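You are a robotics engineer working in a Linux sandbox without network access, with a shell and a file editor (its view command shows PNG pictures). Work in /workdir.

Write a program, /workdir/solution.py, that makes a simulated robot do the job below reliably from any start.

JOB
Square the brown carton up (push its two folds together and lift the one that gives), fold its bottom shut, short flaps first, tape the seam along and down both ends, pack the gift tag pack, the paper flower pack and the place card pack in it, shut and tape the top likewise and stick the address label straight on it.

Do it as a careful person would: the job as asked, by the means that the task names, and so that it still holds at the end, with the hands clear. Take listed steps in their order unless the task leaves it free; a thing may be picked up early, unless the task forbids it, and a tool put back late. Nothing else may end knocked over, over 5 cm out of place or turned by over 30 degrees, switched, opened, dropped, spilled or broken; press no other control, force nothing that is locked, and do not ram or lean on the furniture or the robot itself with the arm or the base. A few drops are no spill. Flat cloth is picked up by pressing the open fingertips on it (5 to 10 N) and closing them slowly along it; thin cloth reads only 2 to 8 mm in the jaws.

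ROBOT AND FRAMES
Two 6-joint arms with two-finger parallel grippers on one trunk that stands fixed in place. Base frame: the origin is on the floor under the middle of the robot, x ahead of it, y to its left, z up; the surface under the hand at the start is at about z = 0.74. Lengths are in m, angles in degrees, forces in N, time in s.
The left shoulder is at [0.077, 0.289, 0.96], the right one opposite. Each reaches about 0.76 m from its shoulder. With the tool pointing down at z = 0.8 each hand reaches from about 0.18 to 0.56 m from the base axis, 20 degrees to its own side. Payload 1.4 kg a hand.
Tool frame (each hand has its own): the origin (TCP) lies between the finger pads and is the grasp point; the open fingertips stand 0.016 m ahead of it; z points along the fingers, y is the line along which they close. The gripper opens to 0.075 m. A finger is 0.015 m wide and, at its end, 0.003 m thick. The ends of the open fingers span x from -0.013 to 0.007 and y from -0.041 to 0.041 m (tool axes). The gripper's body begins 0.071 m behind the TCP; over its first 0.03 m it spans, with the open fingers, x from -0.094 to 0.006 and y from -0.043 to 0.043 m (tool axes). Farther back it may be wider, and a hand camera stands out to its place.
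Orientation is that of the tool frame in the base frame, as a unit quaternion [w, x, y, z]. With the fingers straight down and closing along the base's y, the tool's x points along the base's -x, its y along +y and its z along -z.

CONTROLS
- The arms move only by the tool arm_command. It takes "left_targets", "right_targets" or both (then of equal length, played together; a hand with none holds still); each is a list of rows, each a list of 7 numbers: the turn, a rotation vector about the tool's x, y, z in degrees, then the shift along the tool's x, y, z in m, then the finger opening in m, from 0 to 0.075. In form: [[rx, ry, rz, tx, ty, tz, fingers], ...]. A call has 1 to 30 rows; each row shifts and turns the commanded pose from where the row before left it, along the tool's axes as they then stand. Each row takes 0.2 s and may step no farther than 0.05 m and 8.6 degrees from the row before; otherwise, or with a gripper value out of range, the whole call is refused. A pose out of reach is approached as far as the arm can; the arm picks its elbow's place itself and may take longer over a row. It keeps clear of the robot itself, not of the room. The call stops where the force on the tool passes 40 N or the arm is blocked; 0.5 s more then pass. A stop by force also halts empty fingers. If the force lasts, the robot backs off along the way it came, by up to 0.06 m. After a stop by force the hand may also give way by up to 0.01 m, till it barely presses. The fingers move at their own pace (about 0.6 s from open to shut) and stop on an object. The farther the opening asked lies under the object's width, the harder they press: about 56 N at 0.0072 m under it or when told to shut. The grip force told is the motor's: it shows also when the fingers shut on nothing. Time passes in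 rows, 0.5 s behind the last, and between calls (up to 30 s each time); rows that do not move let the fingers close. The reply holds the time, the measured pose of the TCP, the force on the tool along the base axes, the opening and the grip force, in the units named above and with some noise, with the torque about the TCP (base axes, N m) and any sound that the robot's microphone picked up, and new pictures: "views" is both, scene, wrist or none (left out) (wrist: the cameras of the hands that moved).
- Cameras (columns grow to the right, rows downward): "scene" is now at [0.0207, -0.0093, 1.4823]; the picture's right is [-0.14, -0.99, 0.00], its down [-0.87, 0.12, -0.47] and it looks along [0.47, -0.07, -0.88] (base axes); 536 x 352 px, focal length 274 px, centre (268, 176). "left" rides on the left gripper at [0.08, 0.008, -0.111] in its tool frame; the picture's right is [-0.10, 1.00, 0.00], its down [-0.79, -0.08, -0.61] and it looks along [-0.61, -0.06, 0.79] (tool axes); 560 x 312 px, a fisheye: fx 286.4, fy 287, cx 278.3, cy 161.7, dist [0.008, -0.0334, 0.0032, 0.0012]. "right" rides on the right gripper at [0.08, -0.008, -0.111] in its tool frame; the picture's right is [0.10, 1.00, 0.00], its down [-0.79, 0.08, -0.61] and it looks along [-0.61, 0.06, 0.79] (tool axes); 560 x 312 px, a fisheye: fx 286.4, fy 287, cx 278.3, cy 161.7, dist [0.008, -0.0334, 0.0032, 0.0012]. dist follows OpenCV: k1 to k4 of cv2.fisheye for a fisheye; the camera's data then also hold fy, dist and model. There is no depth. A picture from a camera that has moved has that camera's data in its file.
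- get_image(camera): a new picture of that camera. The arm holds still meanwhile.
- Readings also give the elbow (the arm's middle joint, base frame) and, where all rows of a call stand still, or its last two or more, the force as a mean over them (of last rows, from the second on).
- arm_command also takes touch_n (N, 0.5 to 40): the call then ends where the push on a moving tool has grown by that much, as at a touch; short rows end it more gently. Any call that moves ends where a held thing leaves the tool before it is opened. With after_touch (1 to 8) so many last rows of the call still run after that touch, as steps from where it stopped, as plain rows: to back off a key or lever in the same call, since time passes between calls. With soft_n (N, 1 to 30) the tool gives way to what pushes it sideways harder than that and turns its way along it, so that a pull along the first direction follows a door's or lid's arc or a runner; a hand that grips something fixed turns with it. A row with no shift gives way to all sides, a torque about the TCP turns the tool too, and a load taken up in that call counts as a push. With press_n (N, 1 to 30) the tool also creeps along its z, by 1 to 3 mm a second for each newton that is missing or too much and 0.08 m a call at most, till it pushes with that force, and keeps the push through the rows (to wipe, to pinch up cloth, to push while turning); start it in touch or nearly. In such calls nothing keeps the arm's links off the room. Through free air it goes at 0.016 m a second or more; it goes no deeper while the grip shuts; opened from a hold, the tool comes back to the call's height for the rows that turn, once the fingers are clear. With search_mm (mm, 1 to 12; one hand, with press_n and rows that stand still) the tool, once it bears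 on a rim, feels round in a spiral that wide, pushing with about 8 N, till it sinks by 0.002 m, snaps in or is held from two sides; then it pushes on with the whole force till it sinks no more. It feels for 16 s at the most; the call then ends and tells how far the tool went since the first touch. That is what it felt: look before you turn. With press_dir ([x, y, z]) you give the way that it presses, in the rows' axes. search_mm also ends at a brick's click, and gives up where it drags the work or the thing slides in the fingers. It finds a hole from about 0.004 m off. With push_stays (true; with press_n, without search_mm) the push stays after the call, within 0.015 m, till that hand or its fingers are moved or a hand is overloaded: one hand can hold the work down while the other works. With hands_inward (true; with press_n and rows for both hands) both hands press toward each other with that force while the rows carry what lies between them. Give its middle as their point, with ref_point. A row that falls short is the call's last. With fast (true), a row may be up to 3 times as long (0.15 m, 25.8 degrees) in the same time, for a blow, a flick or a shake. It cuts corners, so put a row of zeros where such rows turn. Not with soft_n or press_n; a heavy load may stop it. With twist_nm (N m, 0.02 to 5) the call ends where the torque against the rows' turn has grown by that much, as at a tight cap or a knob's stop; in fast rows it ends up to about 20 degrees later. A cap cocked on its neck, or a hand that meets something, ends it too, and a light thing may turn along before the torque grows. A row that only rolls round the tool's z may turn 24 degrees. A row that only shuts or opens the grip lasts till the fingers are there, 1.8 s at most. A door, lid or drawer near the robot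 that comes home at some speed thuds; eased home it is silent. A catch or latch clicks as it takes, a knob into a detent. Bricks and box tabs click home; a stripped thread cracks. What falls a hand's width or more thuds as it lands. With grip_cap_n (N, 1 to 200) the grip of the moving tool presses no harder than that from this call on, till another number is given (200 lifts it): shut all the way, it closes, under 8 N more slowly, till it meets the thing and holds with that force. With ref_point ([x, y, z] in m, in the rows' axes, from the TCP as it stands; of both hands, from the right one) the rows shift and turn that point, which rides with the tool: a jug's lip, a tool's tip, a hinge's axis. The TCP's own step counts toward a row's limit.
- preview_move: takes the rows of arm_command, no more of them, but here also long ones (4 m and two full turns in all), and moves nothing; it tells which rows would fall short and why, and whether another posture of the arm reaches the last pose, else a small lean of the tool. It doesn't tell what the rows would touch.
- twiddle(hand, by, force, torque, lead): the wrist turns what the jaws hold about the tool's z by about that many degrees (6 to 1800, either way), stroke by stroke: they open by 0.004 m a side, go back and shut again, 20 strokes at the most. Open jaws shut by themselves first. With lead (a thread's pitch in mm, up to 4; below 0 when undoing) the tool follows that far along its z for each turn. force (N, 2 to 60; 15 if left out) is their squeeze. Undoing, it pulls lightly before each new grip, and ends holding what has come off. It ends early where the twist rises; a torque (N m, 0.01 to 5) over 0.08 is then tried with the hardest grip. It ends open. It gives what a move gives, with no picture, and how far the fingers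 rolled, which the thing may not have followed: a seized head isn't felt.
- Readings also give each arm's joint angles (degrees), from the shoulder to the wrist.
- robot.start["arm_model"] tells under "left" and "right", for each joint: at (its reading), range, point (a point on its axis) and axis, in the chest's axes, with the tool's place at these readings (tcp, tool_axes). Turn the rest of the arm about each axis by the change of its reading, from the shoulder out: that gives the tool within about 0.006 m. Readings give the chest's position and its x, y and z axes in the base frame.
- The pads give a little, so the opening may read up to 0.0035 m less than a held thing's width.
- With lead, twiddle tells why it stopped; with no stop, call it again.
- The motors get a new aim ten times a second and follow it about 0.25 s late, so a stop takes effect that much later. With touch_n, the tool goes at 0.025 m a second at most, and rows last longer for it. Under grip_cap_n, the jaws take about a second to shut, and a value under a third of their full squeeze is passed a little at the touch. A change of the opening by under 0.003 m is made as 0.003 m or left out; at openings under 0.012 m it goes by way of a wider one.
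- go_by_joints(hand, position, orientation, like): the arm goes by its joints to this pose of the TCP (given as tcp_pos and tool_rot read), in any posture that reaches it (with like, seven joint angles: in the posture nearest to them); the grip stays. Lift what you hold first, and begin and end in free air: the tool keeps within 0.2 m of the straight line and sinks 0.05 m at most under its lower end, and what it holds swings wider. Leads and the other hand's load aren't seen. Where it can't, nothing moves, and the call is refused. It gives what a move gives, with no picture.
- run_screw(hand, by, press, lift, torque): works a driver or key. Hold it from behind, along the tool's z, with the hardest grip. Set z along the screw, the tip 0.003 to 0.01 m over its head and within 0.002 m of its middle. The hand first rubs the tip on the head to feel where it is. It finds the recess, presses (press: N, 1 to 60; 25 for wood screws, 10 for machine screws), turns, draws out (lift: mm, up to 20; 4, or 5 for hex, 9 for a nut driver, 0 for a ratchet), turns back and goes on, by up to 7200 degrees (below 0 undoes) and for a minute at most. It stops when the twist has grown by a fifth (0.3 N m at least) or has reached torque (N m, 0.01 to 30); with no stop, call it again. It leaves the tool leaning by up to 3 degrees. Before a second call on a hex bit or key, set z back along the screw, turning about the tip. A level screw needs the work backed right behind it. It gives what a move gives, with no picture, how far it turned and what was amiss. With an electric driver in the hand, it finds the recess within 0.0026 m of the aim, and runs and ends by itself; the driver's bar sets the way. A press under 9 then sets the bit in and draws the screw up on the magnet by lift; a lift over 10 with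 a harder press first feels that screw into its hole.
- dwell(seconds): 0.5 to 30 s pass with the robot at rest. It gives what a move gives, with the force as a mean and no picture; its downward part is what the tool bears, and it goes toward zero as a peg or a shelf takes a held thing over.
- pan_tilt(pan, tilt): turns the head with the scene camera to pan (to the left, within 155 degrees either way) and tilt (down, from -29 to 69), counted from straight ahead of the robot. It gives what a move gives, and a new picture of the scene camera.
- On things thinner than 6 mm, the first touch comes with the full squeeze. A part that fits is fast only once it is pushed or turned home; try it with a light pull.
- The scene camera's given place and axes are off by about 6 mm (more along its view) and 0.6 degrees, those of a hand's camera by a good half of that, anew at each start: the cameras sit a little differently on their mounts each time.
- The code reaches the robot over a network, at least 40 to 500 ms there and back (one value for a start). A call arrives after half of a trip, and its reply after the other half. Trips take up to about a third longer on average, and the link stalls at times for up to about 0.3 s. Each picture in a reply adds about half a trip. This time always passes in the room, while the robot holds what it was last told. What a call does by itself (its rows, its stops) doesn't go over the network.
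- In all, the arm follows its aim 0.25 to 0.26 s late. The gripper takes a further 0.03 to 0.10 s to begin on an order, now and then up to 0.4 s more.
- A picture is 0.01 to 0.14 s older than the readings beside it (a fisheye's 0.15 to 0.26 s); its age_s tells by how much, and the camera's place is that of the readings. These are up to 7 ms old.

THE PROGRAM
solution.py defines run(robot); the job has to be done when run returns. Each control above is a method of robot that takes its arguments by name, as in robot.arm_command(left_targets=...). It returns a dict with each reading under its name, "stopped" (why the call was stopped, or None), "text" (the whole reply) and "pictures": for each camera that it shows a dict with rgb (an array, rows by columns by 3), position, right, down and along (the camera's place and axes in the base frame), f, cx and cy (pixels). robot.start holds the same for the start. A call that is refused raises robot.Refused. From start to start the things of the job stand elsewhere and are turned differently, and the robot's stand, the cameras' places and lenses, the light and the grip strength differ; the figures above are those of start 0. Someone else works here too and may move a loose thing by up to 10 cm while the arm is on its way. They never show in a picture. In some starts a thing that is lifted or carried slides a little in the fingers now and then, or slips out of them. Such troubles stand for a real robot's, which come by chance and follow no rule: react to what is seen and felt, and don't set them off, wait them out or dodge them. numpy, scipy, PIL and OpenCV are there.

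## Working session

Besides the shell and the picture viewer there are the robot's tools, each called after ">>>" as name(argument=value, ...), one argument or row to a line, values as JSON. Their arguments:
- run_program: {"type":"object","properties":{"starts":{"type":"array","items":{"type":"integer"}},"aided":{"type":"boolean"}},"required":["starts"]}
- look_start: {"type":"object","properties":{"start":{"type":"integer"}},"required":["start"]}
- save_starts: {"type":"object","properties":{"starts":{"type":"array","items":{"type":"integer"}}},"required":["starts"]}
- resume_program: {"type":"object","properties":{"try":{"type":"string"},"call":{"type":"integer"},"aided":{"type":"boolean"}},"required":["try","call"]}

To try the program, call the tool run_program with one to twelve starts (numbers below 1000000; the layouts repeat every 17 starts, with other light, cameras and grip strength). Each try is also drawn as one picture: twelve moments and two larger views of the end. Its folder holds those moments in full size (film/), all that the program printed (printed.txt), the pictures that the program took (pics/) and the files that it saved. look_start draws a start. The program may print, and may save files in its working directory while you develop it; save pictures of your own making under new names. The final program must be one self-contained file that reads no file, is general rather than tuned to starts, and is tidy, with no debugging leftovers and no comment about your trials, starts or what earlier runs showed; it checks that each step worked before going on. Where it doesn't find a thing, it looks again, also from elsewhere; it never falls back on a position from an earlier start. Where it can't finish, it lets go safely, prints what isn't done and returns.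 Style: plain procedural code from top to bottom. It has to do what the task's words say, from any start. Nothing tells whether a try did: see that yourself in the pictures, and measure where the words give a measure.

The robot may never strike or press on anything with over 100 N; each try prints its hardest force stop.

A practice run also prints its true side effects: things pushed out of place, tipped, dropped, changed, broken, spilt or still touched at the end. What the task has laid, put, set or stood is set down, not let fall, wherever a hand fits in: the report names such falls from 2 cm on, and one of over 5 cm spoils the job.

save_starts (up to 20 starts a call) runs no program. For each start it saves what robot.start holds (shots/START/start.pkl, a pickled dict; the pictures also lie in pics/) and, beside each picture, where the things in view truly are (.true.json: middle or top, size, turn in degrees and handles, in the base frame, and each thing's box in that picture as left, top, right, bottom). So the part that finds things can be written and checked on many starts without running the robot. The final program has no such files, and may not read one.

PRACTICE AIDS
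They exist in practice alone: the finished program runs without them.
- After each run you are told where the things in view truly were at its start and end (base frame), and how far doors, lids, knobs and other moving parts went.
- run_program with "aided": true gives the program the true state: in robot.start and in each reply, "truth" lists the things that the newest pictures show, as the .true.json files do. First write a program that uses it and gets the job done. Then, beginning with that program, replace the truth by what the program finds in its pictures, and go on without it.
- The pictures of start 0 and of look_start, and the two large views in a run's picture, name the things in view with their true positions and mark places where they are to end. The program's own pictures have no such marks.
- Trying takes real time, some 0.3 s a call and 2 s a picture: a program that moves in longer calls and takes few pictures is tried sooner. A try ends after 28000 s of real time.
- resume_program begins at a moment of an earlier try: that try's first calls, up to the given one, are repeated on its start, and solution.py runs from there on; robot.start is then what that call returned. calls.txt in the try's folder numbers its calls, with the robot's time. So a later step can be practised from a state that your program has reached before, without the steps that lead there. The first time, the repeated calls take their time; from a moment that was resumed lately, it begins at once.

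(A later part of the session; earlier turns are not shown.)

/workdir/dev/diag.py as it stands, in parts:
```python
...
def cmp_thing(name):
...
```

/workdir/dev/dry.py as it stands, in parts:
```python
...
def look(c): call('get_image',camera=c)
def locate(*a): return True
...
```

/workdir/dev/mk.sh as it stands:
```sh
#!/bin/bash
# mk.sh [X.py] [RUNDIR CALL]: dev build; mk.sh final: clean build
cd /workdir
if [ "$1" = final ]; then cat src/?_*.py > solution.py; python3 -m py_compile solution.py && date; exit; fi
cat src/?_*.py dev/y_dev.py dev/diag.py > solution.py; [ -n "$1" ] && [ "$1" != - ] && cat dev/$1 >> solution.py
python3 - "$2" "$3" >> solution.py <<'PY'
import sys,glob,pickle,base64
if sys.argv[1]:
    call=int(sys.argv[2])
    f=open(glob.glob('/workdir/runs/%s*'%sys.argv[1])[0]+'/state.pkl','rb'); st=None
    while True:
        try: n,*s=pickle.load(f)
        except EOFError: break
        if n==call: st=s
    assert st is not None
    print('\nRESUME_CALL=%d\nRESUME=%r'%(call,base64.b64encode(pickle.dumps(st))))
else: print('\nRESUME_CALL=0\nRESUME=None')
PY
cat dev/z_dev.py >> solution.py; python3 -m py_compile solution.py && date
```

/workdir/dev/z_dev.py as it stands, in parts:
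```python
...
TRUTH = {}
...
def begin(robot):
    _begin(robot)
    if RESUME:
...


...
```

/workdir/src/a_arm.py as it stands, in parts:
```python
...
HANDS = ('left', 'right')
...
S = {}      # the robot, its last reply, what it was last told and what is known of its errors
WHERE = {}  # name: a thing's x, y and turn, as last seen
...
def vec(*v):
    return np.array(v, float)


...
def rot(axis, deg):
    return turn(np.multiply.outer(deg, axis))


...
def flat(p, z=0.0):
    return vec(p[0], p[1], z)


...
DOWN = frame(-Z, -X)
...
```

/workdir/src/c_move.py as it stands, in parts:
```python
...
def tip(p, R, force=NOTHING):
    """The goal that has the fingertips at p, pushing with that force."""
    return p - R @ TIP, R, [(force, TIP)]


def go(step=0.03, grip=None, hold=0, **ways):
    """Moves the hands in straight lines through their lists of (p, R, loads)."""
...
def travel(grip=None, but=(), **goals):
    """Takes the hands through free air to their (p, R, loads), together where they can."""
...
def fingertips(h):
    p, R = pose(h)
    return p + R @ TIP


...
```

```bash
cd /workdir; cat src/h_fold.py src/i_tape.py; cat dev/r1.py dev/r2.py dev/y_dev.py dev/z_dev.py dev/diag.py
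```

```text
# ---------------------------------------------------------------- squaring the carton and folding its flaps

def squaring_place():
    """The nearest place for the flat carton where both hands can work on it."""
    v = WHERE['flat carton']
    return vec(np.clip(v[0], 0.41, 0.44), v[1], np.clip(v[2], -4, 4))


def line_up():
    """Slides the flat carton under two fingertips to where it can be squared."""
    def goal(h, v, z, down=0.0, drag=NOTHING):
        s = SIDE[h]
        return tip(flat(v, z) + rot(Z, v[2]) @ Y * s * 0.12, rot(X, -s * 20) @ rot(Y, -12) @ DOWN, drag - Z * down)
    for _ in range(3):
        v, wanted = WHERE['flat carton'], squaring_place()
        if np.all(np.abs(wanted - v) < (0.02, 0.02, 6)):
            return
        travel(grip=0.0, **{h: goal(h, v, 0.8) for h in HANDS})
        if not has_moved('flat carton', model_of('flat carton')):
            drag = {h: 3 * unit(goal(h, wanted, 0)[0] - goal(h, v, 0)[0]) for h in HANDS}
            both(goal, [(v, 0.76), (v, 0.749, 8)], step=0.015)
            go(**{h: [goal(h, v + (wanted - v) * t, 0.749, 8, drag[h]) for t in (0.1, 0.4, 0.7, 1)] for h in HANDS}, step=0.012)
            both(goal, [(wanted, 0.749), (wanted, 0.8)], step=0.02)
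            note('flat carton', wanted)
        find_flat_carton()
    raise Trouble('the flat carton does not slide')


def find_flat_carton():
    travel(**{h: (flat(WHERE['flat carton'], 0.95) + vec(-0.06, SIDE[h] * 0.33, 0), DOWN, []) for h in HANDS})
    if not locate('flat carton', [look('scene')], WHERE['flat carton'], 0.13, np.arange(-36, 37, 6)):
        raise Trouble('the flat carton is not found')


def square():
    """Pushes the flat carton's folds together, lifts the right one and folds it well over, since it springs back."""
    def at(y, z):
        v = WHERE['flat carton']
        return flat(v, z) + rot(Z, v[2]) @ Y * (0.185 + y)

    def hand(y, z, lean, fy=0, fz=0):
        W = rot(Z, WHERE['flat carton'][2])
        return tip(at(y, z), W @ rot(X, lean) @ rot(Y, -20) @ DOWN, W @ vec(0, fy, fz))

    def lifter(angle, lean, fy, fz, shift=0.0, deep=0.012):
        return hand(shift - 0.213 - 0.152 * cos(angle) + deep * sin(lean) - 0.004 * cos(lean),
                    0.744 + 0.152 * sin(angle) - deep * cos(lean) - 0.004 * sin(lean), lean, fy, fz)
    for _ in range(3):
        travel(grip=0.0, left=hand(0.008, 0.8, -20), right=hand(-0.381, 0.8, 3))
        if not has_moved('flat carton', model_of('flat carton')):
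            break
        find_flat_carton()
        line_up()
    go(left=[hand(0.008, 0.75, -20)], right=[hand(-0.381, 0.75, 3)], step=0.02)
    go(left=[hand(0.007, 0.743, -20, -2, -5), hand(0.005, 0.743, -20, -18, -6)],
       right=[hand(-0.379, 0.741, 3, 0, -3), hand(-0.364, 0.741, 3, 22, -2)], step=0.01)
    go(left=[hand(0.005, z, -20, fy, fz) for z, fy, fz in ((0.743, -18, -6), (0.743, -11, -6), (0.744, -6, -4), (0.745, -3, -2),
                                                           (0.747, -2, 0), (0.752, -2, 0), (0.76, -2, 0))],
       right=[lifter(9, 3, 22, -1, deep=0.008)] + [lifter(*w, -1) for w in ((16, 3, 14), (30, 0, 8), (45, -5, 4), (60, -15, 3),
                                                                             (72, -22, 3), (84, -30, 3))], step=0.012)
    if fingertips('right')[2] < 0.86:
        raise Trouble('the fold did not lift')
    shift = -0.055
    go(left=[hand(0.005 + shift, 0.76, -25, -3), hand(0.007 + shift, 0.756, -35, -1)],
       right=[lifter(84, -30, 2, -1, shift), lifter(98, -40, 3, -8, shift)], step=0.012)
    go(left=[hand(0.02 + shift, 0.82, -25), hand(0.06 + shift, 0.89, -25), hand(0.16, 0.94, -25)])
    go(right=[lifter(angle, -35, 1, -4, shift) for angle in (115, 128, 138)], step=0.012)
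    call('dwell', seconds=11)
    go(right=[lifter(angle, -30, 0, -1, shift) for angle in (120, 105, 90)] + [hand(-0.25 + shift, 0.91, -25), hand(-0.3 + shift, 0.94, -10)], step=0.015)
    S['stance'] = 'lying'
    note_carton(np.r_[at(shift - 0.111, 0)[:2], WHERE['flat carton'][2], np.zeros(9)])
    del ROOM['flat carton']
    watch()


def stand_up():
    """Pinches the upper flap that faces the robot and stands the carton on its far flaps, at the working spot."""
    def pinch(hinge, heading, slope, back=0.0):
        F = rot(Z, heading) @ rot(Y, slope)
        z = F @ rot(Z, -10) @ X
        return hinge - F[:, 0] * (0.052 + back), frame(z, np.cross(-F[:, 2], z)), []

    def before(h, lower, back):
        W = rot(Z, WHERE['carton'][2])
        return pinch(flat(WHERE['carton'], 0.894) - W @ (X * HEIGHT / 2 + lower * vec(0.012, 0, 0.022)), WHERE['carton'][2], 35, back)

    def tipped(angle, slope, lift=0.0, back=0.0):
        return pinch(S['spot'] + vec(-0.075, 0, TABLE + lift) + rot(Y, angle) @ vec(-0.167, 0, 0.15), 0, slope, back)
    S['spot'] = working_spot()
    travel(left=AWAY['left'])
    approach(before, 0.3, 0.07, grip=0.07, hands=['right'])
    go(right=[before('right', 1, 0.04), before('right', 1, 0)], step=0.02)
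    go(right=[before('right', 0, 0)], grip=0.0, hold=3, step=0.01)
    if gap('right') < 0.001:
        raise Trouble('the flap is not in the fingers')
    halfway = flat((carton()[0] + S['spot']) / 2, 0.96) - X * 0.022
    go(right=[pinch(halfway, WHERE['carton'][2] / 2, 60), tipped(68, 75, 0.02)], step=0.016)
    go(right=[tipped(68, 75), tipped(78, 76), tipped(90, 76)], step=0.012)
    fingers('right', 0.05)
    go(right=[tipped(90, 65, back=0.055)], step=0.02)
    S['stance'] = 'on its flaps'
    note_carton(np.r_[S['spot'][:2], 0, WHERE['carton'][3], np.zeros(8)])
    watch(flaps=[6, 6, 3, 3] * 2)


RAMPS = {'left': rot(X, -45) @ rot(Y, -35) @ rot(Z, -90) @ DOWN, 'right': rot(X, 46) @ rot(Y, -4) @ DOWN}


def spread_long_flaps():
    """Bends the long flaps outward, out of the short ones' way, by pressing the fingers' slopes on their edges."""
    def goal(h, angle, out=0, down=0, up=0.0):
        (rim, W), s = carton(), SIDE[h]
        return tip(rim + W @ vec(-s * (0.051 + FLAP * sin(angle)), s * 0.02, FLAP * cos(angle) - 0.012 + up), W @ RAMPS[h], W @ vec(-s * out, 0, -down))
    approach(goal, 0, 0, 0, 0.045)
    both(goal, [(0, 0, 0, 0.005), (0, 1, 1), (10, 2.5, 5), (20, 3, 6), (28, 3, 6)], step=0.008, hold=10)
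    both(goal, [(10,), (0,), (0, 0, 0, 0.05)], step=0.015)
    note_flaps(0, -12, -12)


def spread_short_flaps():
    """Bends the short flaps outward, out of the hand's way."""
    def goal(h, angle, out=0, down=0, up=0.0):
        (rim, W), s = carton(), SIDE[h]
        return tip(rim + W @ vec(0, s * (0.087 + FLAP * sin(angle)), FLAP * cos(angle) - 0.02 + up),
                   W @ rot(X, -s * 45) @ rot(Z, -s * 90) @ DOWN, W @ vec(0, s * out, -down))
    approach(goal, 0, 0, 0, 0.05)
    both(goal, [(0, 0, 0, 0.005), (0, 1, 1), (10, 2, 3), (25, 2, 4), (45, 2, 4)], step=0.01, hold=10)
    both(goal, [(20,), (0,), (0, 0, 0, 0.05)], step=0.02)
    note_flaps(2, -24, -24)


def fold_short_flaps():
    """Folds the short flaps far into the carton and holds them there, so that they spring back to about level."""
    def goal(h, angle, radius=0.058, out=0.0, force=0.0):
        (rim, W), s = carton(), SIDE[h]
        return tip(rim + W @ (vec(0, s * 0.108, -0.004) + rot(X, s * angle) @ vec(0, s * (0.004 + out), radius)),
                   W @ rot(Y, -12) @ rot(X, -s * np.interp(angle, (0, 90, 150), (48, 37, 26))) @ rot(Z, -s * 90) @ DOWN,
                   W @ rot(X, s * angle) @ Y * -s * force)
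    approach(goal, 0, 0.11, 0.06)
    both(goal, [(0, 0.045, 0.06), (0, 0.05, 0.03)], step=0.02)
    both(goal, [(0, 0.05)] + [(angle, 0.058, 0, 3.5) for angle in range(15, 151, 15)], step=0.01)
    call('dwell', seconds=6)
    deep = max(fingertips(h)[2] for h in HANDS) < carton()[0][2] - 0.035
    both(goal, [(110,), (90,), (70,), (50,), (20, 0.1, 0.03)], step=0.015)
    note_flaps(2, 88, 88)
    return deep


def fold_long_flaps():
    """Folds the long flaps shut and holds them there. They spring back to about 50 degrees."""
    def goal(h, angle, inward=0, down=0, up=0.0):
        (rim, W), s = carton(), SIDE[h]
        u = FLAP * sin(angle) - 0.025
        v = max(FLAP * cos(angle) - 0.008, u * cos(angle) / max(sin(angle), 1e-3) + 0.003)
        return tip(rim + W @ vec(s * (FLAP - u), s * 0.035, v + up), W @ RAMPS[h], W @ vec(-s * inward, 0, -down))
    lean = min(0, WHERE['carton'][4:6].mean())
    approach(goal, lean, 0, 0, 0.035)
    both(goal, [(lean, 0, 0, 0.005), (lean, 1, 1), (10, 2.5, 6), (20, 3, 8)], step=0.008)
    both(goal, [(32, 3, 8), (45, 2, 7), (60, 1, 7), (75, 0.5, 7), (90, 0, 8)], step=0.01)
    call('dwell', seconds=8)
    shut = max(fingertips(h)[2] for h in HANDS) < carton()[0][2] + 0.018
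    both(goal, [(75,), (60,), (50,), (45, 0, 0, 0.04)], step=0.015)
    note_flaps(0, 52, 52)
    return shut


# ---------------------------------------------------------------- the tape gun

HANDLE, ROLL = vec(-0.195, 0.033, -0.007), vec(-0.108, 0.0575, 0)
TAPING_GRIP = (HANDLE, frame(-Z, X))


def gun_goal(roller, axes, force=None, weight=4.0):
    """The right hand's goal that has the gun's roller at a place, pushing with that force."""
    at, R = S['gun grip']
    return roller + axes @ at, axes @ R, [(f, (point - at) @ R) for f, point in ((force, NOTHING), (Z * weight, ROLL)) if np.any(f)]


def lying(v, up=0.0):
    return flat(v, GUN_HEIGHT + up), rot(Z, v[2])


def parking_place():
    """A place for the gun, clear of the flat carton, where the hand can take it in the grip for taping."""
    carton_room = [(flat(v, GUN_HEIGHT), rot(Z, v[2]), vec(0.122, 0.186, 0.1)) for v in (WHERE['flat carton'], squaring_place())]
    for y in np.arange(-0.585, -0.72, -0.01):
        heading = math.degrees(math.atan2(y + 0.3, 0.32)) + 78
        G = rot(Z, heading)
        roller = vec(0.38, y, GUN_HEIGHT) - G @ HANDLE
        if all(outside(roller + G @ ROLL, box) > 0.115 and outside(roller, box) > 0.06 for box in carton_room):
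            break
    return vec(*roller[:2], heading)


def carrying_grip(places):
    """The most upright grip on the handle with which the hand reaches the gun at these places."""
    grips = [(vec(-0.215, 0.033, -0.005), rot(Y, -lean) @ DOWN) for lean in (0, 10, 20, 30, 38)]
    return max(grips, key=lambda grip: min(3, *(leeway(ik('right', o + G @ grip[0], G @ grip[1])) for o, G in (lying(v, 0.04) for v in places))))


def take_gun(carry_to=None):
    """Takes the gun in the grip for taping, or in one to carry it to a place."""
    def goal(up, weight=0.0):
        S['gun grip'] = TAPING_GRIP if carry_to is None else carrying_grip([WHERE['gun'], carry_to])
        return gun_goal(*lying(WHERE['gun'], up), weight=weight)
    for _ in range(3):
        reach_over('right', 'gun', lambda: goal(0.13))
        go(right=[goal(0.05), goal(0)], step=0.025, grip=0.06)
        fingers('right', 0.0)
        if 0.017 < gap('right') < 0.027:
            del ROOM['gun']
            go(right=[goal(0.04, weight=4)], step=0.02)
            return
        fingers('right', 0.06)
        go(right=[goal(0.1)])
    raise Trouble('the tape gun cannot be gripped')


def lay_gun(v):
    go(right=[gun_goal(*lying(v, 0.04))], step=0.035)
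    go(right=[gun_goal(*lying(v, 0.008)), gun_goal(*lying(v), weight=0)], step=0.014)
    fingers('right', 0.06)
    go(right=[gun_goal(*lying(v, 0.09), weight=0)])
    note('gun', v)


def run(robot):
    begin(robot)
    get_ready()
    cmp_thing('flat carton')
    park = parking_place()
    take_gun('to carry')
    lay_gun(park, 'to carry')
    line_up()
    square()
    stand_up()
    spread_long_flaps()
    watch(flaps=[8, 8] + [3] * 6)
    print('deep', fold_short_flaps())
    watch()
    print('shut', fold_long_flaps())
    watch(flaps=[8, 8] + [3] * 6)


def run(robot):
    begin(robot)
    get_ready()
    park = parking_place()
    take_gun(park)
    lay_gun(park)
    line_up()
    def at(y, z):
        v = WHERE['flat carton']
        return flat(v, z) + rot(Z, v[2]) @ Y * (0.185 + y)

    def hand(y, z, lean, fy=0, fz=0):
        W = rot(Z, WHERE['flat carton'][2])
        return tip(at(y, z), W @ rot(X, lean) @ rot(Y, -20) @ DOWN, W @ vec(0, fy, fz))
    def rep(tag):
        look('scene'); T = TRUTH
        l, r = fingertips('left'), fingertips('right')
        print(tag, 'wall', T['brown carton left wall']['now'], 'tilt', T['brown carton']['tilt'], 'd %.0f zl %.0f zr %.0f' % (np.linalg.norm(l - r) * 1000, l[2] * 1000 - 740, r[2] * 1000 - 740), 'F', *[round(S['reply'][h + '_ft_force'][1]) for h in HANDS])
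        return T['brown carton left wall']['now']
    for ll, lr in ((-20, 3), (-20, 20), (-35, 30)):
        print('leans', ll, lr)
        travel(grip=0.0, left=hand(0.010, 0.8, ll), right=hand(-0.383, 0.8, lr))
        go(left=[hand(0.01, 0.75, ll), hand(0.01, 0.74, ll, 0, -4)], right=[hand(-0.383, 0.75, lr), hand(-0.383, 0.74, lr, 0, -4)], step=0.015)
        for F in (8, 22, 27, 32):
            go(left=[hand(0.004 - F * 0.0003, 0.74, ll, -F, -3)], right=[hand(-0.374 + F * 0.0003, 0.74, lr, F, -2)], step=0.01)
            if rep(F) > 12: break
        else:
            for up in (0.01, 0.02, 0.035):
                go(right=[hand(-0.374 + F * 0.0003, 0.74 + up, lr, F, 0)], step=0.008)
                if rep(up) > 12: break
        go(left=[hand(0.006, 0.742, ll)], right=[hand(-0.38, 0.742, lr)], step=0.01)
        go(left=[hand(0.012, 0.8, ll)], right=[hand(-0.385, 0.8, lr)], step=0.02)
        if rep('off') > 5: break
        find_flat_carton()



import pickle as _pk, base64 as _b64
np.set_printoptions(precision=4, suppress=True, linewidth=200)
TRUTH = {}


class Proxy:
    """Dev only: counts and logs calls, keeps the program's state before each of them."""

    def __init__(self, robot):
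        self.r = robot
        self.start = robot.start
        self.n = RESUME_CALL
        TRUTH.update({t['name']: t for t in robot.start.get('truth', [])})

    def keep(self):
        st = {k: v for k, v in S.items() if k not in ('robot', 'reply')}
        with open('state.pkl', 'ab') as f:
            _pk.dump((self.n, st, ROOM, TRUTH, WHERE), f)

    def __getattr__(self, name):
        f = getattr(self.r, name)
        if name == 'Refused':
            return f

        def call(**kw):
            self.keep()
            r = f(**kw)
            self.n += 1
            TRUTH.update({t['name']: t for t in r.get('truth', [])})
            import sys
            fr = sys._getframe(1); tags = []
            while fr:
                tags.append('%s:%d' % (fr.f_code.co_name, fr.f_lineno)); fr = fr.f_back
            with open('log.pkl', 'ab') as g:
                _pk.dump(dict(n=self.n, name=name, kw=kw, tags=tags, aim=dict(S.get('aim', {})), errors=dict(S.get('errors', {})), reply={k: v for k, v in r.items() if k != 'pictures'},
                              pics={c: {a: b for a, b in p.items() if a != 'rgb'} for c, p in r.get('pictures', {}).items()}), g)
            odd = [l for l in r['text'].split('\n') if not l.startswith(('t:', 'left_', 'right_', 'chest', 'head', 'left joints', 'right joints', 'pictures', 'stops so far', 'heard'))]
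            if odd and name == 'arm_command' and not r['stopped']:
                print('  #%d' % self.n, [t for t in tags[:6] if t.split(':')[0] not in ('call', 'play', 'go', 'travel')][:2], ' | '.join(odd)[:150])
            return r
        return call


_begin, _run = begin, run


def begin(robot):
    _begin(robot)
    if RESUME:
        st, room, tr, wh = _pk.loads(_b64.b64decode(RESUME))
        S.update(st); ROOM.update(room); WHERE.update(wh); TRUTH.update({**tr, **TRUTH})


def run(robot):
    p = Proxy(robot)
    try:
        _run(p)
    except Exception as e:
        import traceback
        print('EXC', repr(e)[:130], [(f.name, f.lineno) for f in traceback.extract_tb(e.__traceback__)][1:6])
    p.keep()



def cmp_carton(tag):
    T = TRUTH; c = T['brown carton']; v = WHERE['carton']
    a = [t['now'] if 'back' not in n else 180 - t['now'] for n, t in T.items() if n.endswith('wall')]
    fl = ' '.join(sorted(['%s%s%.0f' % (n.split()[2][0], n.split()[3][0].upper(), t['now']) for n, t in T.items() if 'flap' in n], key=lambda s: s[1] + s[0]))
    if S['stance'] == 'lying':
        m = flat(c['centre']) + rot(Z, c['yaw']) @ X * 0.076 * cos(a[0])
    else:
        m = flat(c['centre']) + rot(Z, c['yaw']) @ Y * (0.0755 if c['centre'][2] > 0.83 else -0.0755)
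    print('#%d t%.0f %s err %s %.1f sh %.1f/%.1f fl %s | %s %s' % (S['robot'].n, S['reply']['t'], tag, ((v[:2] - m[:2]) * 1000).round().astype(int), wrap(v[2] - c['yaw'] - 90, 180), v[3], a[0] - 90, v[4:].round().astype(int), fl, S['seen'][1:]), v[:3].round(3))


def cmp_thing(name):
    v = WHERE[name]
    if name == 'gun':
        t = TRUTH['blue tape gun']; m = flat(t['centre']) + rot(Z, t['yaw']) @ vec(0.141, -0.05, 0); d = wrap(v[2] - t['yaw'])
    elif name == 'flat carton':
        t = TRUTH['brown carton']; m = flat(t['centre']) - rot(Z, t['yaw'] + 90) @ Y * 0.075; d = wrap(v[2] - t['yaw'] - 90)
    elif name == 'feeder':
        t = TRUTH['address label']; m = flat(t['centre']) + rot(Z, t['yaw'] + 90) @ X * 0.033; d = wrap(v[2] - t['yaw'] - 90)
    else:
        t = TRUTH[name]; m = vec(*t['centre']); d = wrap(v[2] - t['yaw'], 180)
    print('#%d %s err %s %.1f' % (S['robot'].n, name[:6], ((v[:2] - m[:2]) * 1000).round().astype(int), d), S['seen'][1:], v.round(3))


_watch, _reach_over, _has_moved, _ffc = watch, reach_over, has_moved, find_flat_carton


def watch(*a, **k):
    import sys
    try:
        _watch(*a, **k)
    finally:
        if 'brown carton' in TRUTH: cmp_carton(sys._getframe(1).f_code.co_name)


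def reach_over(h, name, hover):
    _reach_over(h, name, hover)
    if TRUTH: cmp_thing(name)


def find_flat_carton():
    _ffc()
    if TRUTH: cmp_thing('flat carton')


def has_moved(*a):
    r = _has_moved(*a)
    if r or S['seen'][1] < 0.3: print('has_moved', r, S['seen'])
    return r
```

```bash
cd /workdir; cat dev/e5.py; echo ------; cat dev/e6.py; echo -----; cat dev/e7.py; ls runs | head -30
```

```text
def run(robot):
    init(robot)
    Rl = rot(X, -50) @ rot(Z, -90) @ DOWN
    go(left=([0.36, 0.10, 0.90], Rl, 0.075), right=([0.36, -0.16, 0.84], DOWN, 0.075), hold=2)
    Rl = rot(X, -62) @ rot(Z, -90) @ DOWN
    go(left=([0.39, 0.05, 0.84], Rl, 0.075), hold=2)
    for a, g in ((0, 0.075), (0, 0.0), (90, 0.0), (90, 0.075), (-90, 0.075), (-90, 0.0)):
        go(right=([0.36 + 0.03 * (a != 0), -0.16, 0.82], rot(Z, a) @ DOWN, g), hold=3)
        r = shot('left')
        pickle.dump((pose('right'), pose('left'), r['pictures']['left']), open('g%d_%d.pkl' % (a, g * 1000), 'wb'))
    shot('scene')
import pickle
------
def wall_angle():
    r = shot('scene')
    a = [t['now'] if 'back' not in t['name'] else 180 - t['now'] for t in r['truth'] if t['name'].endswith('wall')]
    c = [(t['centre'], t['yaw'], t['tilt']) for t in r['truth'] if t['name'] == 'brown carton']
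    print('   wall', a, c)
    return a[0] if a else -1


def run(robot):
    init(robot)
    P = rot(Y, -20) @ DOWN
    RL = rot(X, -20) @ P
    RR = rot(X, 3) @ P
    x = 0.417
    go(left=(tipat([x, -0.036, 0.80], RL), RL, 0.0), right=(tipat([x, -0.420, 0.82], RR), RR, 0.0))
    go(left=(tipat([x, -0.034, 0.75], RL), RL, 0.0), right=(tipat([x, -0.420, 0.75], RR), RR, 0.0), step=0.02)
    go(left=push('left', [x, -0.034, 0.745], RL, [0, -2, -6]), right=push('right', [x, -0.418, 0.742], RR, [0, 0, -2]), step=0.01)
    go(right=push('right', [x, -0.405, 0.742], RR, [0, 6, -1]), step=0.01)
    f = 22
    go(left=push('left', [x, -0.034, 0.745], RL, [0, -f * 0.8, -7]), right=push('right', [x, -0.398, 0.742], RR, [0, f, -1]), step=0.012, turn=4)
    wall_angle()
    for th, f, tl in ((8, 22, 20), (16, 14, 20), (30, 8, 20), (45, 4, 25), (60, 3, 30), (75, 2, 36), (90, 2, 40)):
        a = math.radians(th)
        tip = [x, -0.250 - 0.15 * math.cos(a), 0.738 + 0.15 * math.sin(a)]
        go(left=push('left', [x, -0.034, 0.745], rot(X, -tl) @ P, [0, -f * 0.8, -7]), right=push('right', tip, rot(X, 3 + th * 0.3) @ P, [0, f, -f * 0.4 * math.sin(a)]), step=0.012, turn=4)
        wall_angle()
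    R = rot(X, 30) @ P
    go(right=(tipat([x, -0.30, 0.90], R), R), hold=3)
    wall_angle()
    robot.dwell(seconds=3)
    wall_angle()
    truth()
-----
def wall_angle():
    r = shot('scene')
    a = [t['now'] if 'back' not in t['name'] else 180 - t['now'] for t in r['truth'] if t['name'].endswith('wall')]
    c = [(t['centre'], t['yaw'], t['tilt']) for t in r['truth'] if t['name'] == 'brown carton']
    print('   wall', a[:1], c)
    return a[0] if a else -1


def run(robot):
    init(robot)
    P = rot(Y, -20) @ DOWN
    x = 0.417
    RL = rot(X, -20) @ P
    RR = rot(X, 3) @ P
    def arc(th, tr, f, d=0.012):
        a = math.radians(th)
        R = rot(X, tr) @ P
        c = vec(x, -0.247 - 0.152 * math.cos(a), 0.744 + 0.152 * math.sin(a))
        return push('right', c + d * R[:, 2] - 0.004 * rot(X, tr) @ Y, R, f)
    def lf(tl, f):
        return push('left', [x, -0.034, 0.745], rot(X, -tl) @ P, [0, -f, -6])
    go(left=(tipat([x, -0.036, 0.80], RL), RL, 0.0), right=(tipat([x, -0.420, 0.82], RR), RR, 0.0))
    go(left=(tipat([x, -0.034, 0.75], RL), RL, 0.0), right=(tipat([x, -0.420, 0.75], RR), RR, 0.0), step=0.02)
    go(left=push('left', [x, -0.034, 0.745], RL, [0, -2, -6]), right=push('right', [x, -0.418, 0.742], RR, [0, 0, -2]), step=0.01)
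    f = 22
    go(left=lf(20, 18), right=push('right', [x, -0.398, 0.742], RR, [0, f, -1]), step=0.012, turn=4)
    go(left=[lf(20, 18), lf(20, 11), lf(20, 6), lf(22, 3), lf(28, 2), lf(34, 2), lf(40, 1)],
       right=[arc(9, 3, [0, 22, -1], 0.008), arc(16, 3, [0, 14, -1]), arc(30, 0, [0, 8, -1]), arc(45, -5, [0, 5, -2]), arc(60, -15, [0, 3, -2]), arc(75, -25, [0, 3, -3]), arc(90, -35, [0, 3, -6])], step=0.012, turn=4)
    wall_angle()
    go(right=arc(100, -40, [0, 3, -8]), step=0.012, turn=4)
    wall_angle()
    R = rot(X, -40) @ P
    go(left=[(tipat([x, -0.01, 0.79], R), R), (tipat([x - 0.05, 0.12, 0.90], R), R)])
    wall_angle()
    for th in (115, 135):
        go(right=arc(th, -35, [0, 1, -4]), step=0.012, turn=4)
        wall_angle()
    go(right=[arc(th, -30, [0, 0, -2]) for th in (120, 105, 90, 75, 60)], step=0.012, turn=4)
    R = rot(X, -10) @ P
    go(right=(tipat([x, -0.40, 0.90], R), R), hold=3)
    wall_angle()
002_start0
003_start0
004_start0
005_start0
006_start0
007_start0
008_start0
009_start0
010_start0
011_start0
012_start0
013_start0
014_start0
015_start0
016_start0
017_start0
018_start0
019_start0
020_start0
021_start1
021_start5
021_start6
021_start7
021_start8
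021_start9
022_start0
023_start0
024_start0
025_start0
026_start0
```

```bash
cd /workdir; for r in 010 011 012 013 014 015; do echo == $r; grep -i "wall" runs/${r}_start0/printed.txt | head -6 | cut -c1-150; done; ls runs | tail -8; cat runs/066_start3/printed.txt | cut -c1-170; cat dev/lg.py; cat dev/ed.py
```

```text
== 010
     T: C left wall 2; C right wall 2; C back wall 178
     T: C right wall 2; C left wall 2; C back wall 178
     T: C right wall 2; C left wall 2; C back wall 178
     T: C left wall 2; C right wall 2; C back wall 178
     T: C left wall 2; C right wall 2; C back wall 178
== 011
     T: C left wall 2; C back wall 178
     T: C left wall 2; C back wall 178
     T: C left wall 2; C back wall 178
     T: C left wall 2; C back wall 178
     T: C left wall 2; C back wall 178
== 012
== 013
   wall [2.0, 2.0] [([0.417, -0.137, 0.742], -90.0, 0)]
   wall [7.0, 7.0] [([0.417, -0.137, 0.742], -90.0, 0)]
   wall [14.4, 14.400000000000006] [([0.416, -0.137, 0.742], -91.0, 0)]
   wall [28.5, 28.5] [([0.417, -0.138, 0.742], -90.0, 0)]
   wall [44.0, 44.0] [([0.417, -0.138, 0.742], -90.0, 0)]
   wall [61.1, 61.099999999999994] [([0.418, -0.138, 0.743], -90.0, 0)]
== 014
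   wall [91.8, 91.8] [([0.417, -0.138, 0.746], -90.0, 0)]
   wall [29.400000000000006, 29.4] [([0.402, -0.074, 0.757], -88.0, 8)]
   wall [29.400000000000006, 29.4] [([0.402, -0.074, 0.757], -88.0, 8)]
   wall [29.400000000000006, 29.4] [([0.402, -0.074, 0.757], -88.0, 8)]
   wall [29.400000000000006, 29.4] [([0.402, -0.074, 0.757], -88.0, 8)]
   wall [29.400000000000006, 29.4] [([0.402, -0.074, 0.757], -88.0, 8)]
== 015
   wall [86.4] [([0.421, -0.137, 0.743], -89.0, 1)]
   wall [97.0] [([0.421, -0.137, 0.743], -89.0, 1)]
   wall [96.1] [([0.421, -0.137, 0.742], -89.0, 0)]
   wall [113.2] [([0.421, -0.134, 0.742], -89.0, 0)]
   wall [133.7] [([0.421, -0.135, 0.743], -89.0, 1)]
   wall [72.9] [([0.421, -0.127, 0.742], -90.0, 0)]
065_start0
065_start10
065_start3
065_start9
066_start0
066_start10
066_start3
066_start9
#44 gun err [ 5 -3] -1.0 (0.67, np.float64(0.31)) [ 0.643 -0.563 10.039]
#58 flat c err [2 1] -0.1 (0.9, np.float64(0.95)) [ 0.393 -0.269  4.901]
leans -20 3
8 wall 2.0 tilt 0 d 366 zl 4 zr 0 F 4 -11
22 wall 2.0 tilt 0 d 353 zl 5 zr -1 F 28 -29
27 wall 2.0 tilt 0 d 350 zl 6 zr -1 F 36 -35
32 wall 2.0 tilt 0 d 366 zl 3 zr 0 F 5 -8
0.01 wall 2.0 tilt 1 d 366 zl 3 zr 8 F 8 -10
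0.02 wall 2.0 tilt 3 d 366 zl 3 zr 18 F 8 -12
0.035 wall 2.0 tilt 5 d 365 zl 2 zr 31 F 10 -12
off wall 2.0 tilt 0 d 568 zl 39 zr 105 F 0 1
  #78 ['find_flat_carton:944', 'find_flat_carton:1183'] left hand out of reach, approached as far as the arm can: row 4 (row 4: joint 4 at its end (1 is at the shoulder);
EXC Trouble('a move is out of reach') [('run', 1226), ('find_flat_carton', 1183), ('find_flat_carton', 944), ('travel', 366), ('play', 282)]
# lg.py RUN from to : per call, aim-vs-reached tip, forces, joints
exec(open('/workdir/dev/off.py').read())
import sys
L=readlog(sys.argv[1]); a,b=int(sys.argv[2]),int(sys.argv[3])
for e in L:
    if a<=e['n']<=b and e['name'] in('arm_command','dwell'):
        S['errors']=e['errors']; out=[]
        for h in HANDS:
            if e['name']=='dwell' or h+'_targets' in e['kw']:
                q=joints(h,e['reply']); p,R=fk(h,q); P,Q,_=e['aim'][h]; t=p+R@TIP
                out.append('%s tip %s d%s r%.0f F%s g%.4f q%s'%(h[0],t.round(3),((t-P-Q@TIP)*1000).round().astype(int),np.linalg.norm(rotvec(R@Q.T)),np.round(e['reply'][h+'_ft_force']).astype(int),e['reply'][h+'_finger_gap'],q.round().astype(int)[1:4]))
        print(e['n'],[t for t in e['tags'] if t.split(':')[0] not in ('call','play','go','both')][0],' | '.join(out),heard(e['reply']) or '')
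def sub(f,a,b):
    f='/workdir/'+f
    s=open(f).read(); assert s.count(a)==1,(f,s.count(a),a); open(f,'w').write(s.replace(a,b))
def redef(f,name,new):
    """replace top-level def name by new text"""
    import re
    f='/workdir/'+f; s=open(f).read()
    m=re.search(r'^def %s\(.*?(?=^\S|\Z)'%name,s,re.S|re.M); assert m,name
    m=re.compile(r'^def %s\(.*?\n(?=\n\n\S|\Z)'%name,re.S|re.M).search(s); assert m,name
    open(f,'w').write(s[:m.start()]+new.strip('\n')+'\n'+s[m.end():])
```

```bash
cd /workdir; cat > dev/r3.py <<'E'


def run(robot):
    begin(robot)
    def at(y, z):
        v = WHERE['flat carton']
        return flat(v, z) + rot(Z, v[2]) @ Y * (0.185 + y)

    def hand(y, z, lean, fy=0, fz=0):
        W = rot(Z, WHERE['flat carton'][2])
        return tip(at(y, z), W @ rot(X, lean) @ rot(Y, -20) @ DOWN, W @ vec(0, fy, fz))
    def rep(tag):
        look('scene'); T = TRUTH
        l, r = fingertips('left'), fingertips('right')
        print(tag, 'w', T['brown carton left wall']['now'], 't', T['brown carton']['tilt'], 'd %.0f z %.0f %.0f' % (np.linalg.norm(l - r) * 1000, l[2] * 1000 - 740, r[2] * 1000 - 740), 'F', *[round(S['reply'][h + '_ft_force'][k]) for h in HANDS for k in (1, 2)])
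        return T['brown carton left wall']['now']
    for ll, lr in VARIANTS:
        print('leans', ll, lr)
        travel(grip=0.0, left=hand(0.010, 0.78, ll), right=hand(-0.383, 0.78, lr))
        go(left=[hand(0.01, 0.75, ll), hand(0.01, 0.741, ll, 0, -4)], right=[hand(-0.383, 0.75, lr), hand(-0.383, 0.741, lr, 0, -3)], step=0.015)
        try:
            for F, up in ((10, 0), (10, 0.015), (15, 0.015), (20, 0.015), (24, 0.015), (24, 0.03)):
                go(left=[hand(0.003 - F * 0.0003, 0.741, ll, -F, -4)], right=[hand(-0.373 + F * 0.0003, 0.741 + up, lr, F, 0)], step=0.01, hold=3)
                if up and rep((F, up)) > 4: break
        except Trouble as e:
            print(e)
        go(left=[hand(0.002, 0.742, ll, -5)], right=[hand(-0.374, 0.742, lr, 5)], step=0.01)
        go(left=[hand(0.008, 0.745, ll), hand(0.012, 0.78, ll)], right=[hand(-0.38, 0.745, lr), hand(-0.385, 0.78, lr)], step=0.02)
        if rep('off') > 5: break
        locate('flat carton', [look('scene')], WHERE['flat carton'], 0.05, (-6, 0, 6)); cmp_thing('flat carton')


VARIANTS = ((-20, 3), (-20, 15), (-12, 15), (-30, 25))
E
dev/mk.sh r3.py 066_start3 58
```

```text
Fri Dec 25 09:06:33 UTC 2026
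```

>>> resume_program(
  try="066_start3",
  call=58,
  aided=true,
)

```text
start 3: the program ran to its end; ended at 181 s after 51 calls; force stops 1, the hardest at 40 N; side effects: none; picture: runs/067_start3/film.png
truly, at the start (base frame, m): brown carton middle [0.323, -0.203, 0.742], turned -59.0 degrees; gift tag pack middle [0.259, 0.058, 0.752], turned -83.0 degrees; brown carton inside top [0.289, -0.223, 0.818], turned -59.0 degrees; paper flower pack middle [0.283, 0.206, 0.757], turned 104.0 degrees; place card pack middle [0.387, 0.127, 0.755], turned -81.0 degrees; address label middle [0.498, 0.131, 0.815], turned -94.0 degrees; brown carton left wall middle [0.305, -0.173, 0.748], turned to 2.0 degrees (shut 90.0, open 0.0); brown carton left bottom flap middle [0.236, -0.213, 0.748], turned to 0.0 degrees (shut 90.0, open 0.0); brown carton front bottom flap middle [0.251, -0.246, 0.742], turned to 0.0 degrees (shut 90.0, open 0.0); brown carton left top flap middle [0.374, -0.132, 0.748], turned to 0.0 degrees (shut 90.0, open 0.0); brown carton back wall middle [0.399, -0.332, 0.751], turned to 178.0 degrees (shut 90.0, open 0.0); brown carton front top flap middle [0.395, -0.16, 0.742], turned to 0.0 degrees (shut 90.0, open 0.0); brown carton back bottom flap middle [0.327, -0.375, 0.751], turned to 0.0 degrees (shut 90.0, open 0.0); brown carton back top flap middle [0.471, -0.289, 0.751], turned to 0.0 degrees (shut 90.0, open 0.0); label feeder middle [0.531, 0.129, 0.777], turned -94.0 degrees; blue tape gun middle [0.49, -0.538, 0.769], turned 11.0 degrees
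truly, at the end (base frame, m): brown carton middle [0.393, -0.188, 0.742], turned -87.0 degrees; gift tag pack middle [0.259, 0.058, 0.752], turned -83.0 degrees; brown carton inside top [0.354, -0.19, 0.818], turned -87.0 degrees; paper flower pack middle [0.283, 0.206, 0.757], turned 104.0 degrees; place card pack middle [0.387, 0.127, 0.755], turned -81.0 degrees; address label middle [0.498, 0.131, 0.815], turned -94.0 degrees; brown carton right wall middle [0.403, -0.373, 0.744], turned to 2.0 degrees (shut 90.0, open 0.0); brown carton left wall middle [0.392, -0.153, 0.748], turned to 2.0 degrees (shut 90.0, open 0.0); blue tape gun middle [0.41, -0.595, 0.769], turned 31.0 degrees; brown carton right bottom flap middle [0.323, -0.377, 0.744], turned to 0.0 degrees (shut 90.0, open 0.0); brown carton left bottom flap middle [0.312, -0.157, 0.748], turned to 0.0 degrees (shut 90.0, open 0.0); brown carton back wall middle [0.401, -0.338, 0.751], turned to 178.0 degrees (shut 90.0, open 0.0); brown carton left top flap middle [0.472, -0.149, 0.748], turned to 0.0 degrees (shut 90.0, open 0.0); brown carton back bottom flap middle [0.317, -0.342, 0.751], turned to 0.0 degrees (shut 90.0, open 0.0); brown carton front bottom flap middle [0.31, -0.192, 0.742], turned to 0.1 degrees (shut 90.0, open 0.0); brown carton back top flap middle [0.485, -0.334, 0.751], turned to 0.0 degrees (shut 90.0, open 0.0)
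truly, parts that move: brown carton left wall turns from 90 (shut) to 0 (open) degrees: 2 at the start, 2 to 8.4 on the way, 2 at the end; brown carton left bottom flap turns from 90 (shut) to 0 (open) degrees: 0 at the start, 0 to 0 on the way, 0 at the end; brown carton front bottom flap turns from 90 (shut) to 0 (open) degrees: 0 at the start, 0 to 0.1 on the way, 0.1 at the end; brown carton left top flap turns from 90 (shut) to 0 (open) degrees: 0 at the start, 0 to 0 on the way, 0 at the end; brown carton back wall turns from 90 (shut) to 0 (open) degrees: 178 at the start, 171.6 to 178 on the way, 178 at the end; brown carton front top flap turns from 90 (shut) to 0 (open) degrees: 0 at the start, 0 to 0.1 on the way, 0.1 at the end; brown carton back bottom flap turns from 90 (shut) to 0 (open) degrees: 0 at the start, 0 to 0 on the way, 0 at the end; brown carton back top flap turns from 90 (shut) to 0 (open) degrees: 0 at the start, 0 to 0 on the way, 0 at the end
leans -20 3
(10, 0.015) w 2.0 t 2 d 364 z 4 14 F 14 6 -13 -1
(15, 0.015) w 2.1 t 2 d 360 z 4 16 F 17 8 -18 0
(20, 0.015) w 2.1 t 2 d 356 z 5 15 F 22 7 -22 2
(24, 0.015) w 8.4 t 0 d 351 z 6 16 F 29 8 -29 2
off w 2.0 t 0 d 396 z 38 39 F -1 -2 2 0
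#73 flat c err [1 2] -0.4 (0.88, np.float64(0.97)) [ 0.394 -0.266  4.604]
leans -20 15
(10, 0.015) w 2.0 t 2 d 364 z 1 16 F 11 8 -9 -1
(15, 0.015) w 2.0 t 2 d 360 z 2 17 F 19 9 -16 0
(20, 0.015) w 2.0 t 3 d 354 z 2 17 F 26 9 -21 0
(24, 0.015) w 2.0 t 2 d 351 z 3 17 F 30 8 -24 2
(24, 0.03) w 2.0 t 5 d 352 z 3 30 F 29 10 -24 0
off w 2.0 t 0 d 398 z 39 39 F 0 -2 1 -1
#90 flat c err [2 2] -0.4 (0.87, np.float64(0.95)) [ 0.397 -0.264  3.552]
leans -12 15
(10, 0.015) w 2.0 t 2 d 363 z 2 15 F 9 4 -11 -1
(15, 0.015) w 2.0 t 2 d 359 z 2 17 F 18 4 -15 1
(20, 0.015) w 2.0 t 2 d 354 z 3 16 F 24 5 -20 0
(24, 0.015) w 2.0 t 2 d 350 z 3 16 F 27 6 -26 1
(24, 0.03) w 2.0 t 4 d 351 z 3 30 F 26 5 -24 1
off w 2.0 t 0 d 395 z 39 39 F 0 -1 1 -1
#107 flat c err [2 3] -0.5 (0.85, np.float64(0.97)) [ 0.399 -0.26   2.48 ]
leans -30 25
EXC Trouble('stopped in row 3 (left hand): the force on the tool passed its limit at 40 N (the readings are from after the stop); the  [('run', 1210), ('go', 337), ('play', 282)]
```

```bash
cd /workdir; python3 dev/lg.py 067_start3 59 72 | cut -c1-220; python3 dev/lg.py 067_start3 107 112 | cut -c1-220; tail -2 runs/067_start3/calls.txt | cut -c1-300; ls runs/067_start3/pics | tail -30 | tr '\n' ' '
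```

```text
59 travel:366 l tip [ 0.376 -0.075  0.781] d[  26 -140 -153] r29 F[0 1 1] g0.0000 q[40 97 17] | r tip [ 0.41  -0.465  0.781] d[  60  130 -153] r21 F[0 0 2] g0.0000 q[ 29 111  23] 
60 run:1210 l tip [ 0.371 -0.068  0.739] d[-5  6 -2] r2 F[0 0 8] g0.0000 q[45 99 12] | r tip [ 0.406 -0.465  0.741] d[-4  1  0] r1 F[0 0 7] g0.0000 q[ 35 113  16] 
61 run:1213 l tip [ 0.374 -0.091  0.744] d[-3 -6  3] r2 F[-4 13  6] g0.0000 q[46 96 11] | r tip [ 0.405 -0.454  0.741] d[-4 -1  0] r1 F[  1 -15   4] g0.0000 q[ 34 115  15] 
62 run:1213 l tip [ 0.374 -0.09   0.744] d[-3 -6  3] r2 F[-5 14  6] g0.0000 q[46 96 11] | r tip [ 0.407 -0.453  0.754] d[-2  0 -2] r1 F[  1 -13  -1] g0.0000 q[ 32 115  17] 
64 run:1213 l tip [ 0.374 -0.092  0.744] d[-3 -6  3] r2 F[-1 17  8] g0.0000 q[46 96 11] | r tip [ 0.407 -0.451  0.756] d[-2  1  0] r1 F[  2 -18   0] g0.0000 q[ 31 115  17] 
66 run:1213 l tip [ 0.375 -0.094  0.745] d[-3 -7  4] r2 F[-2 22  7] g0.0000 q[46 95 12] | r tip [ 0.406 -0.448  0.755] d[-3  1 -1] r1 F[  0 -22   2] g0.0000 q[ 31 115  18] 
68 run:1213 l tip [ 0.375 -0.096  0.746] d[-3 -7  5] r2 F[-7 29  8] g0.0000 q[47 95 12] | r tip [ 0.404 -0.446  0.756] d[-5  3  0] r2 F[  2 -29   2] g0.0000 q[ 31 116  18] 
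70 run:1217 l tip [ 0.376 -0.087  0.744] d[-1 -5  2] r1 F[ 3  1 -1] g0.0000 q[46 97 11] | r tip [ 0.405 -0.455  0.742] d[-5  2  0] r1 F[ 0 -4  1] g0.0000 q[ 34 115  16] 
71 run:1218 l tip [ 0.375 -0.073  0.778] d[-1  0 -2] r0 F[ 1 -1 -2] g0.0000 q[40 99 15] | r tip [ 0.408 -0.467  0.779] d[-2  0 -1] r0 F[-1  2  0] g0.0000 q[ 30 111  23] 
108 travel:366 l tip [ 0.39  -0.066  0.779] d[ 6  1 -1] r18 F[ 3 -3 -1] g0.0000 q[ 38 106   2] | r tip [ 0.407 -0.458  0.78 ] d[-2  5  0] r10 F[-2  2  0] g0.0000 q[40 97 41] 
109 run:1210 l tip [ 0.386 -0.063  0.742] d[-4  2  1] r1 F[0 0 1] g0.0000 q[ 43 107  -3] | r tip [ 0.407 -0.46   0.742] d[-1 -2  1] r1 F[0 1 1] g0.0000 q[45 98 35] 
108 179.3 s arm_command
109 181.1 s arm_command
091_scene.json 091_scene.png 096_scene.json 096_scene.png 098_scene.json 098_scene.png 100_scene.json 100_scene.png 102_scene.json 102_scene.png 104_scene.json 104_scene.png 107_scene.json 107_scene.png 108_scene.json 108_scene.png 113_scene.json 113_scene.png 115_scene.json 115_scene.png 117_scene.json 117_scene.png 119_scene.json 119_scene.png 121_scene.json 121_scene.png 124_scene.json 124_scene.png 125_scene.json 125_scene.png 
```

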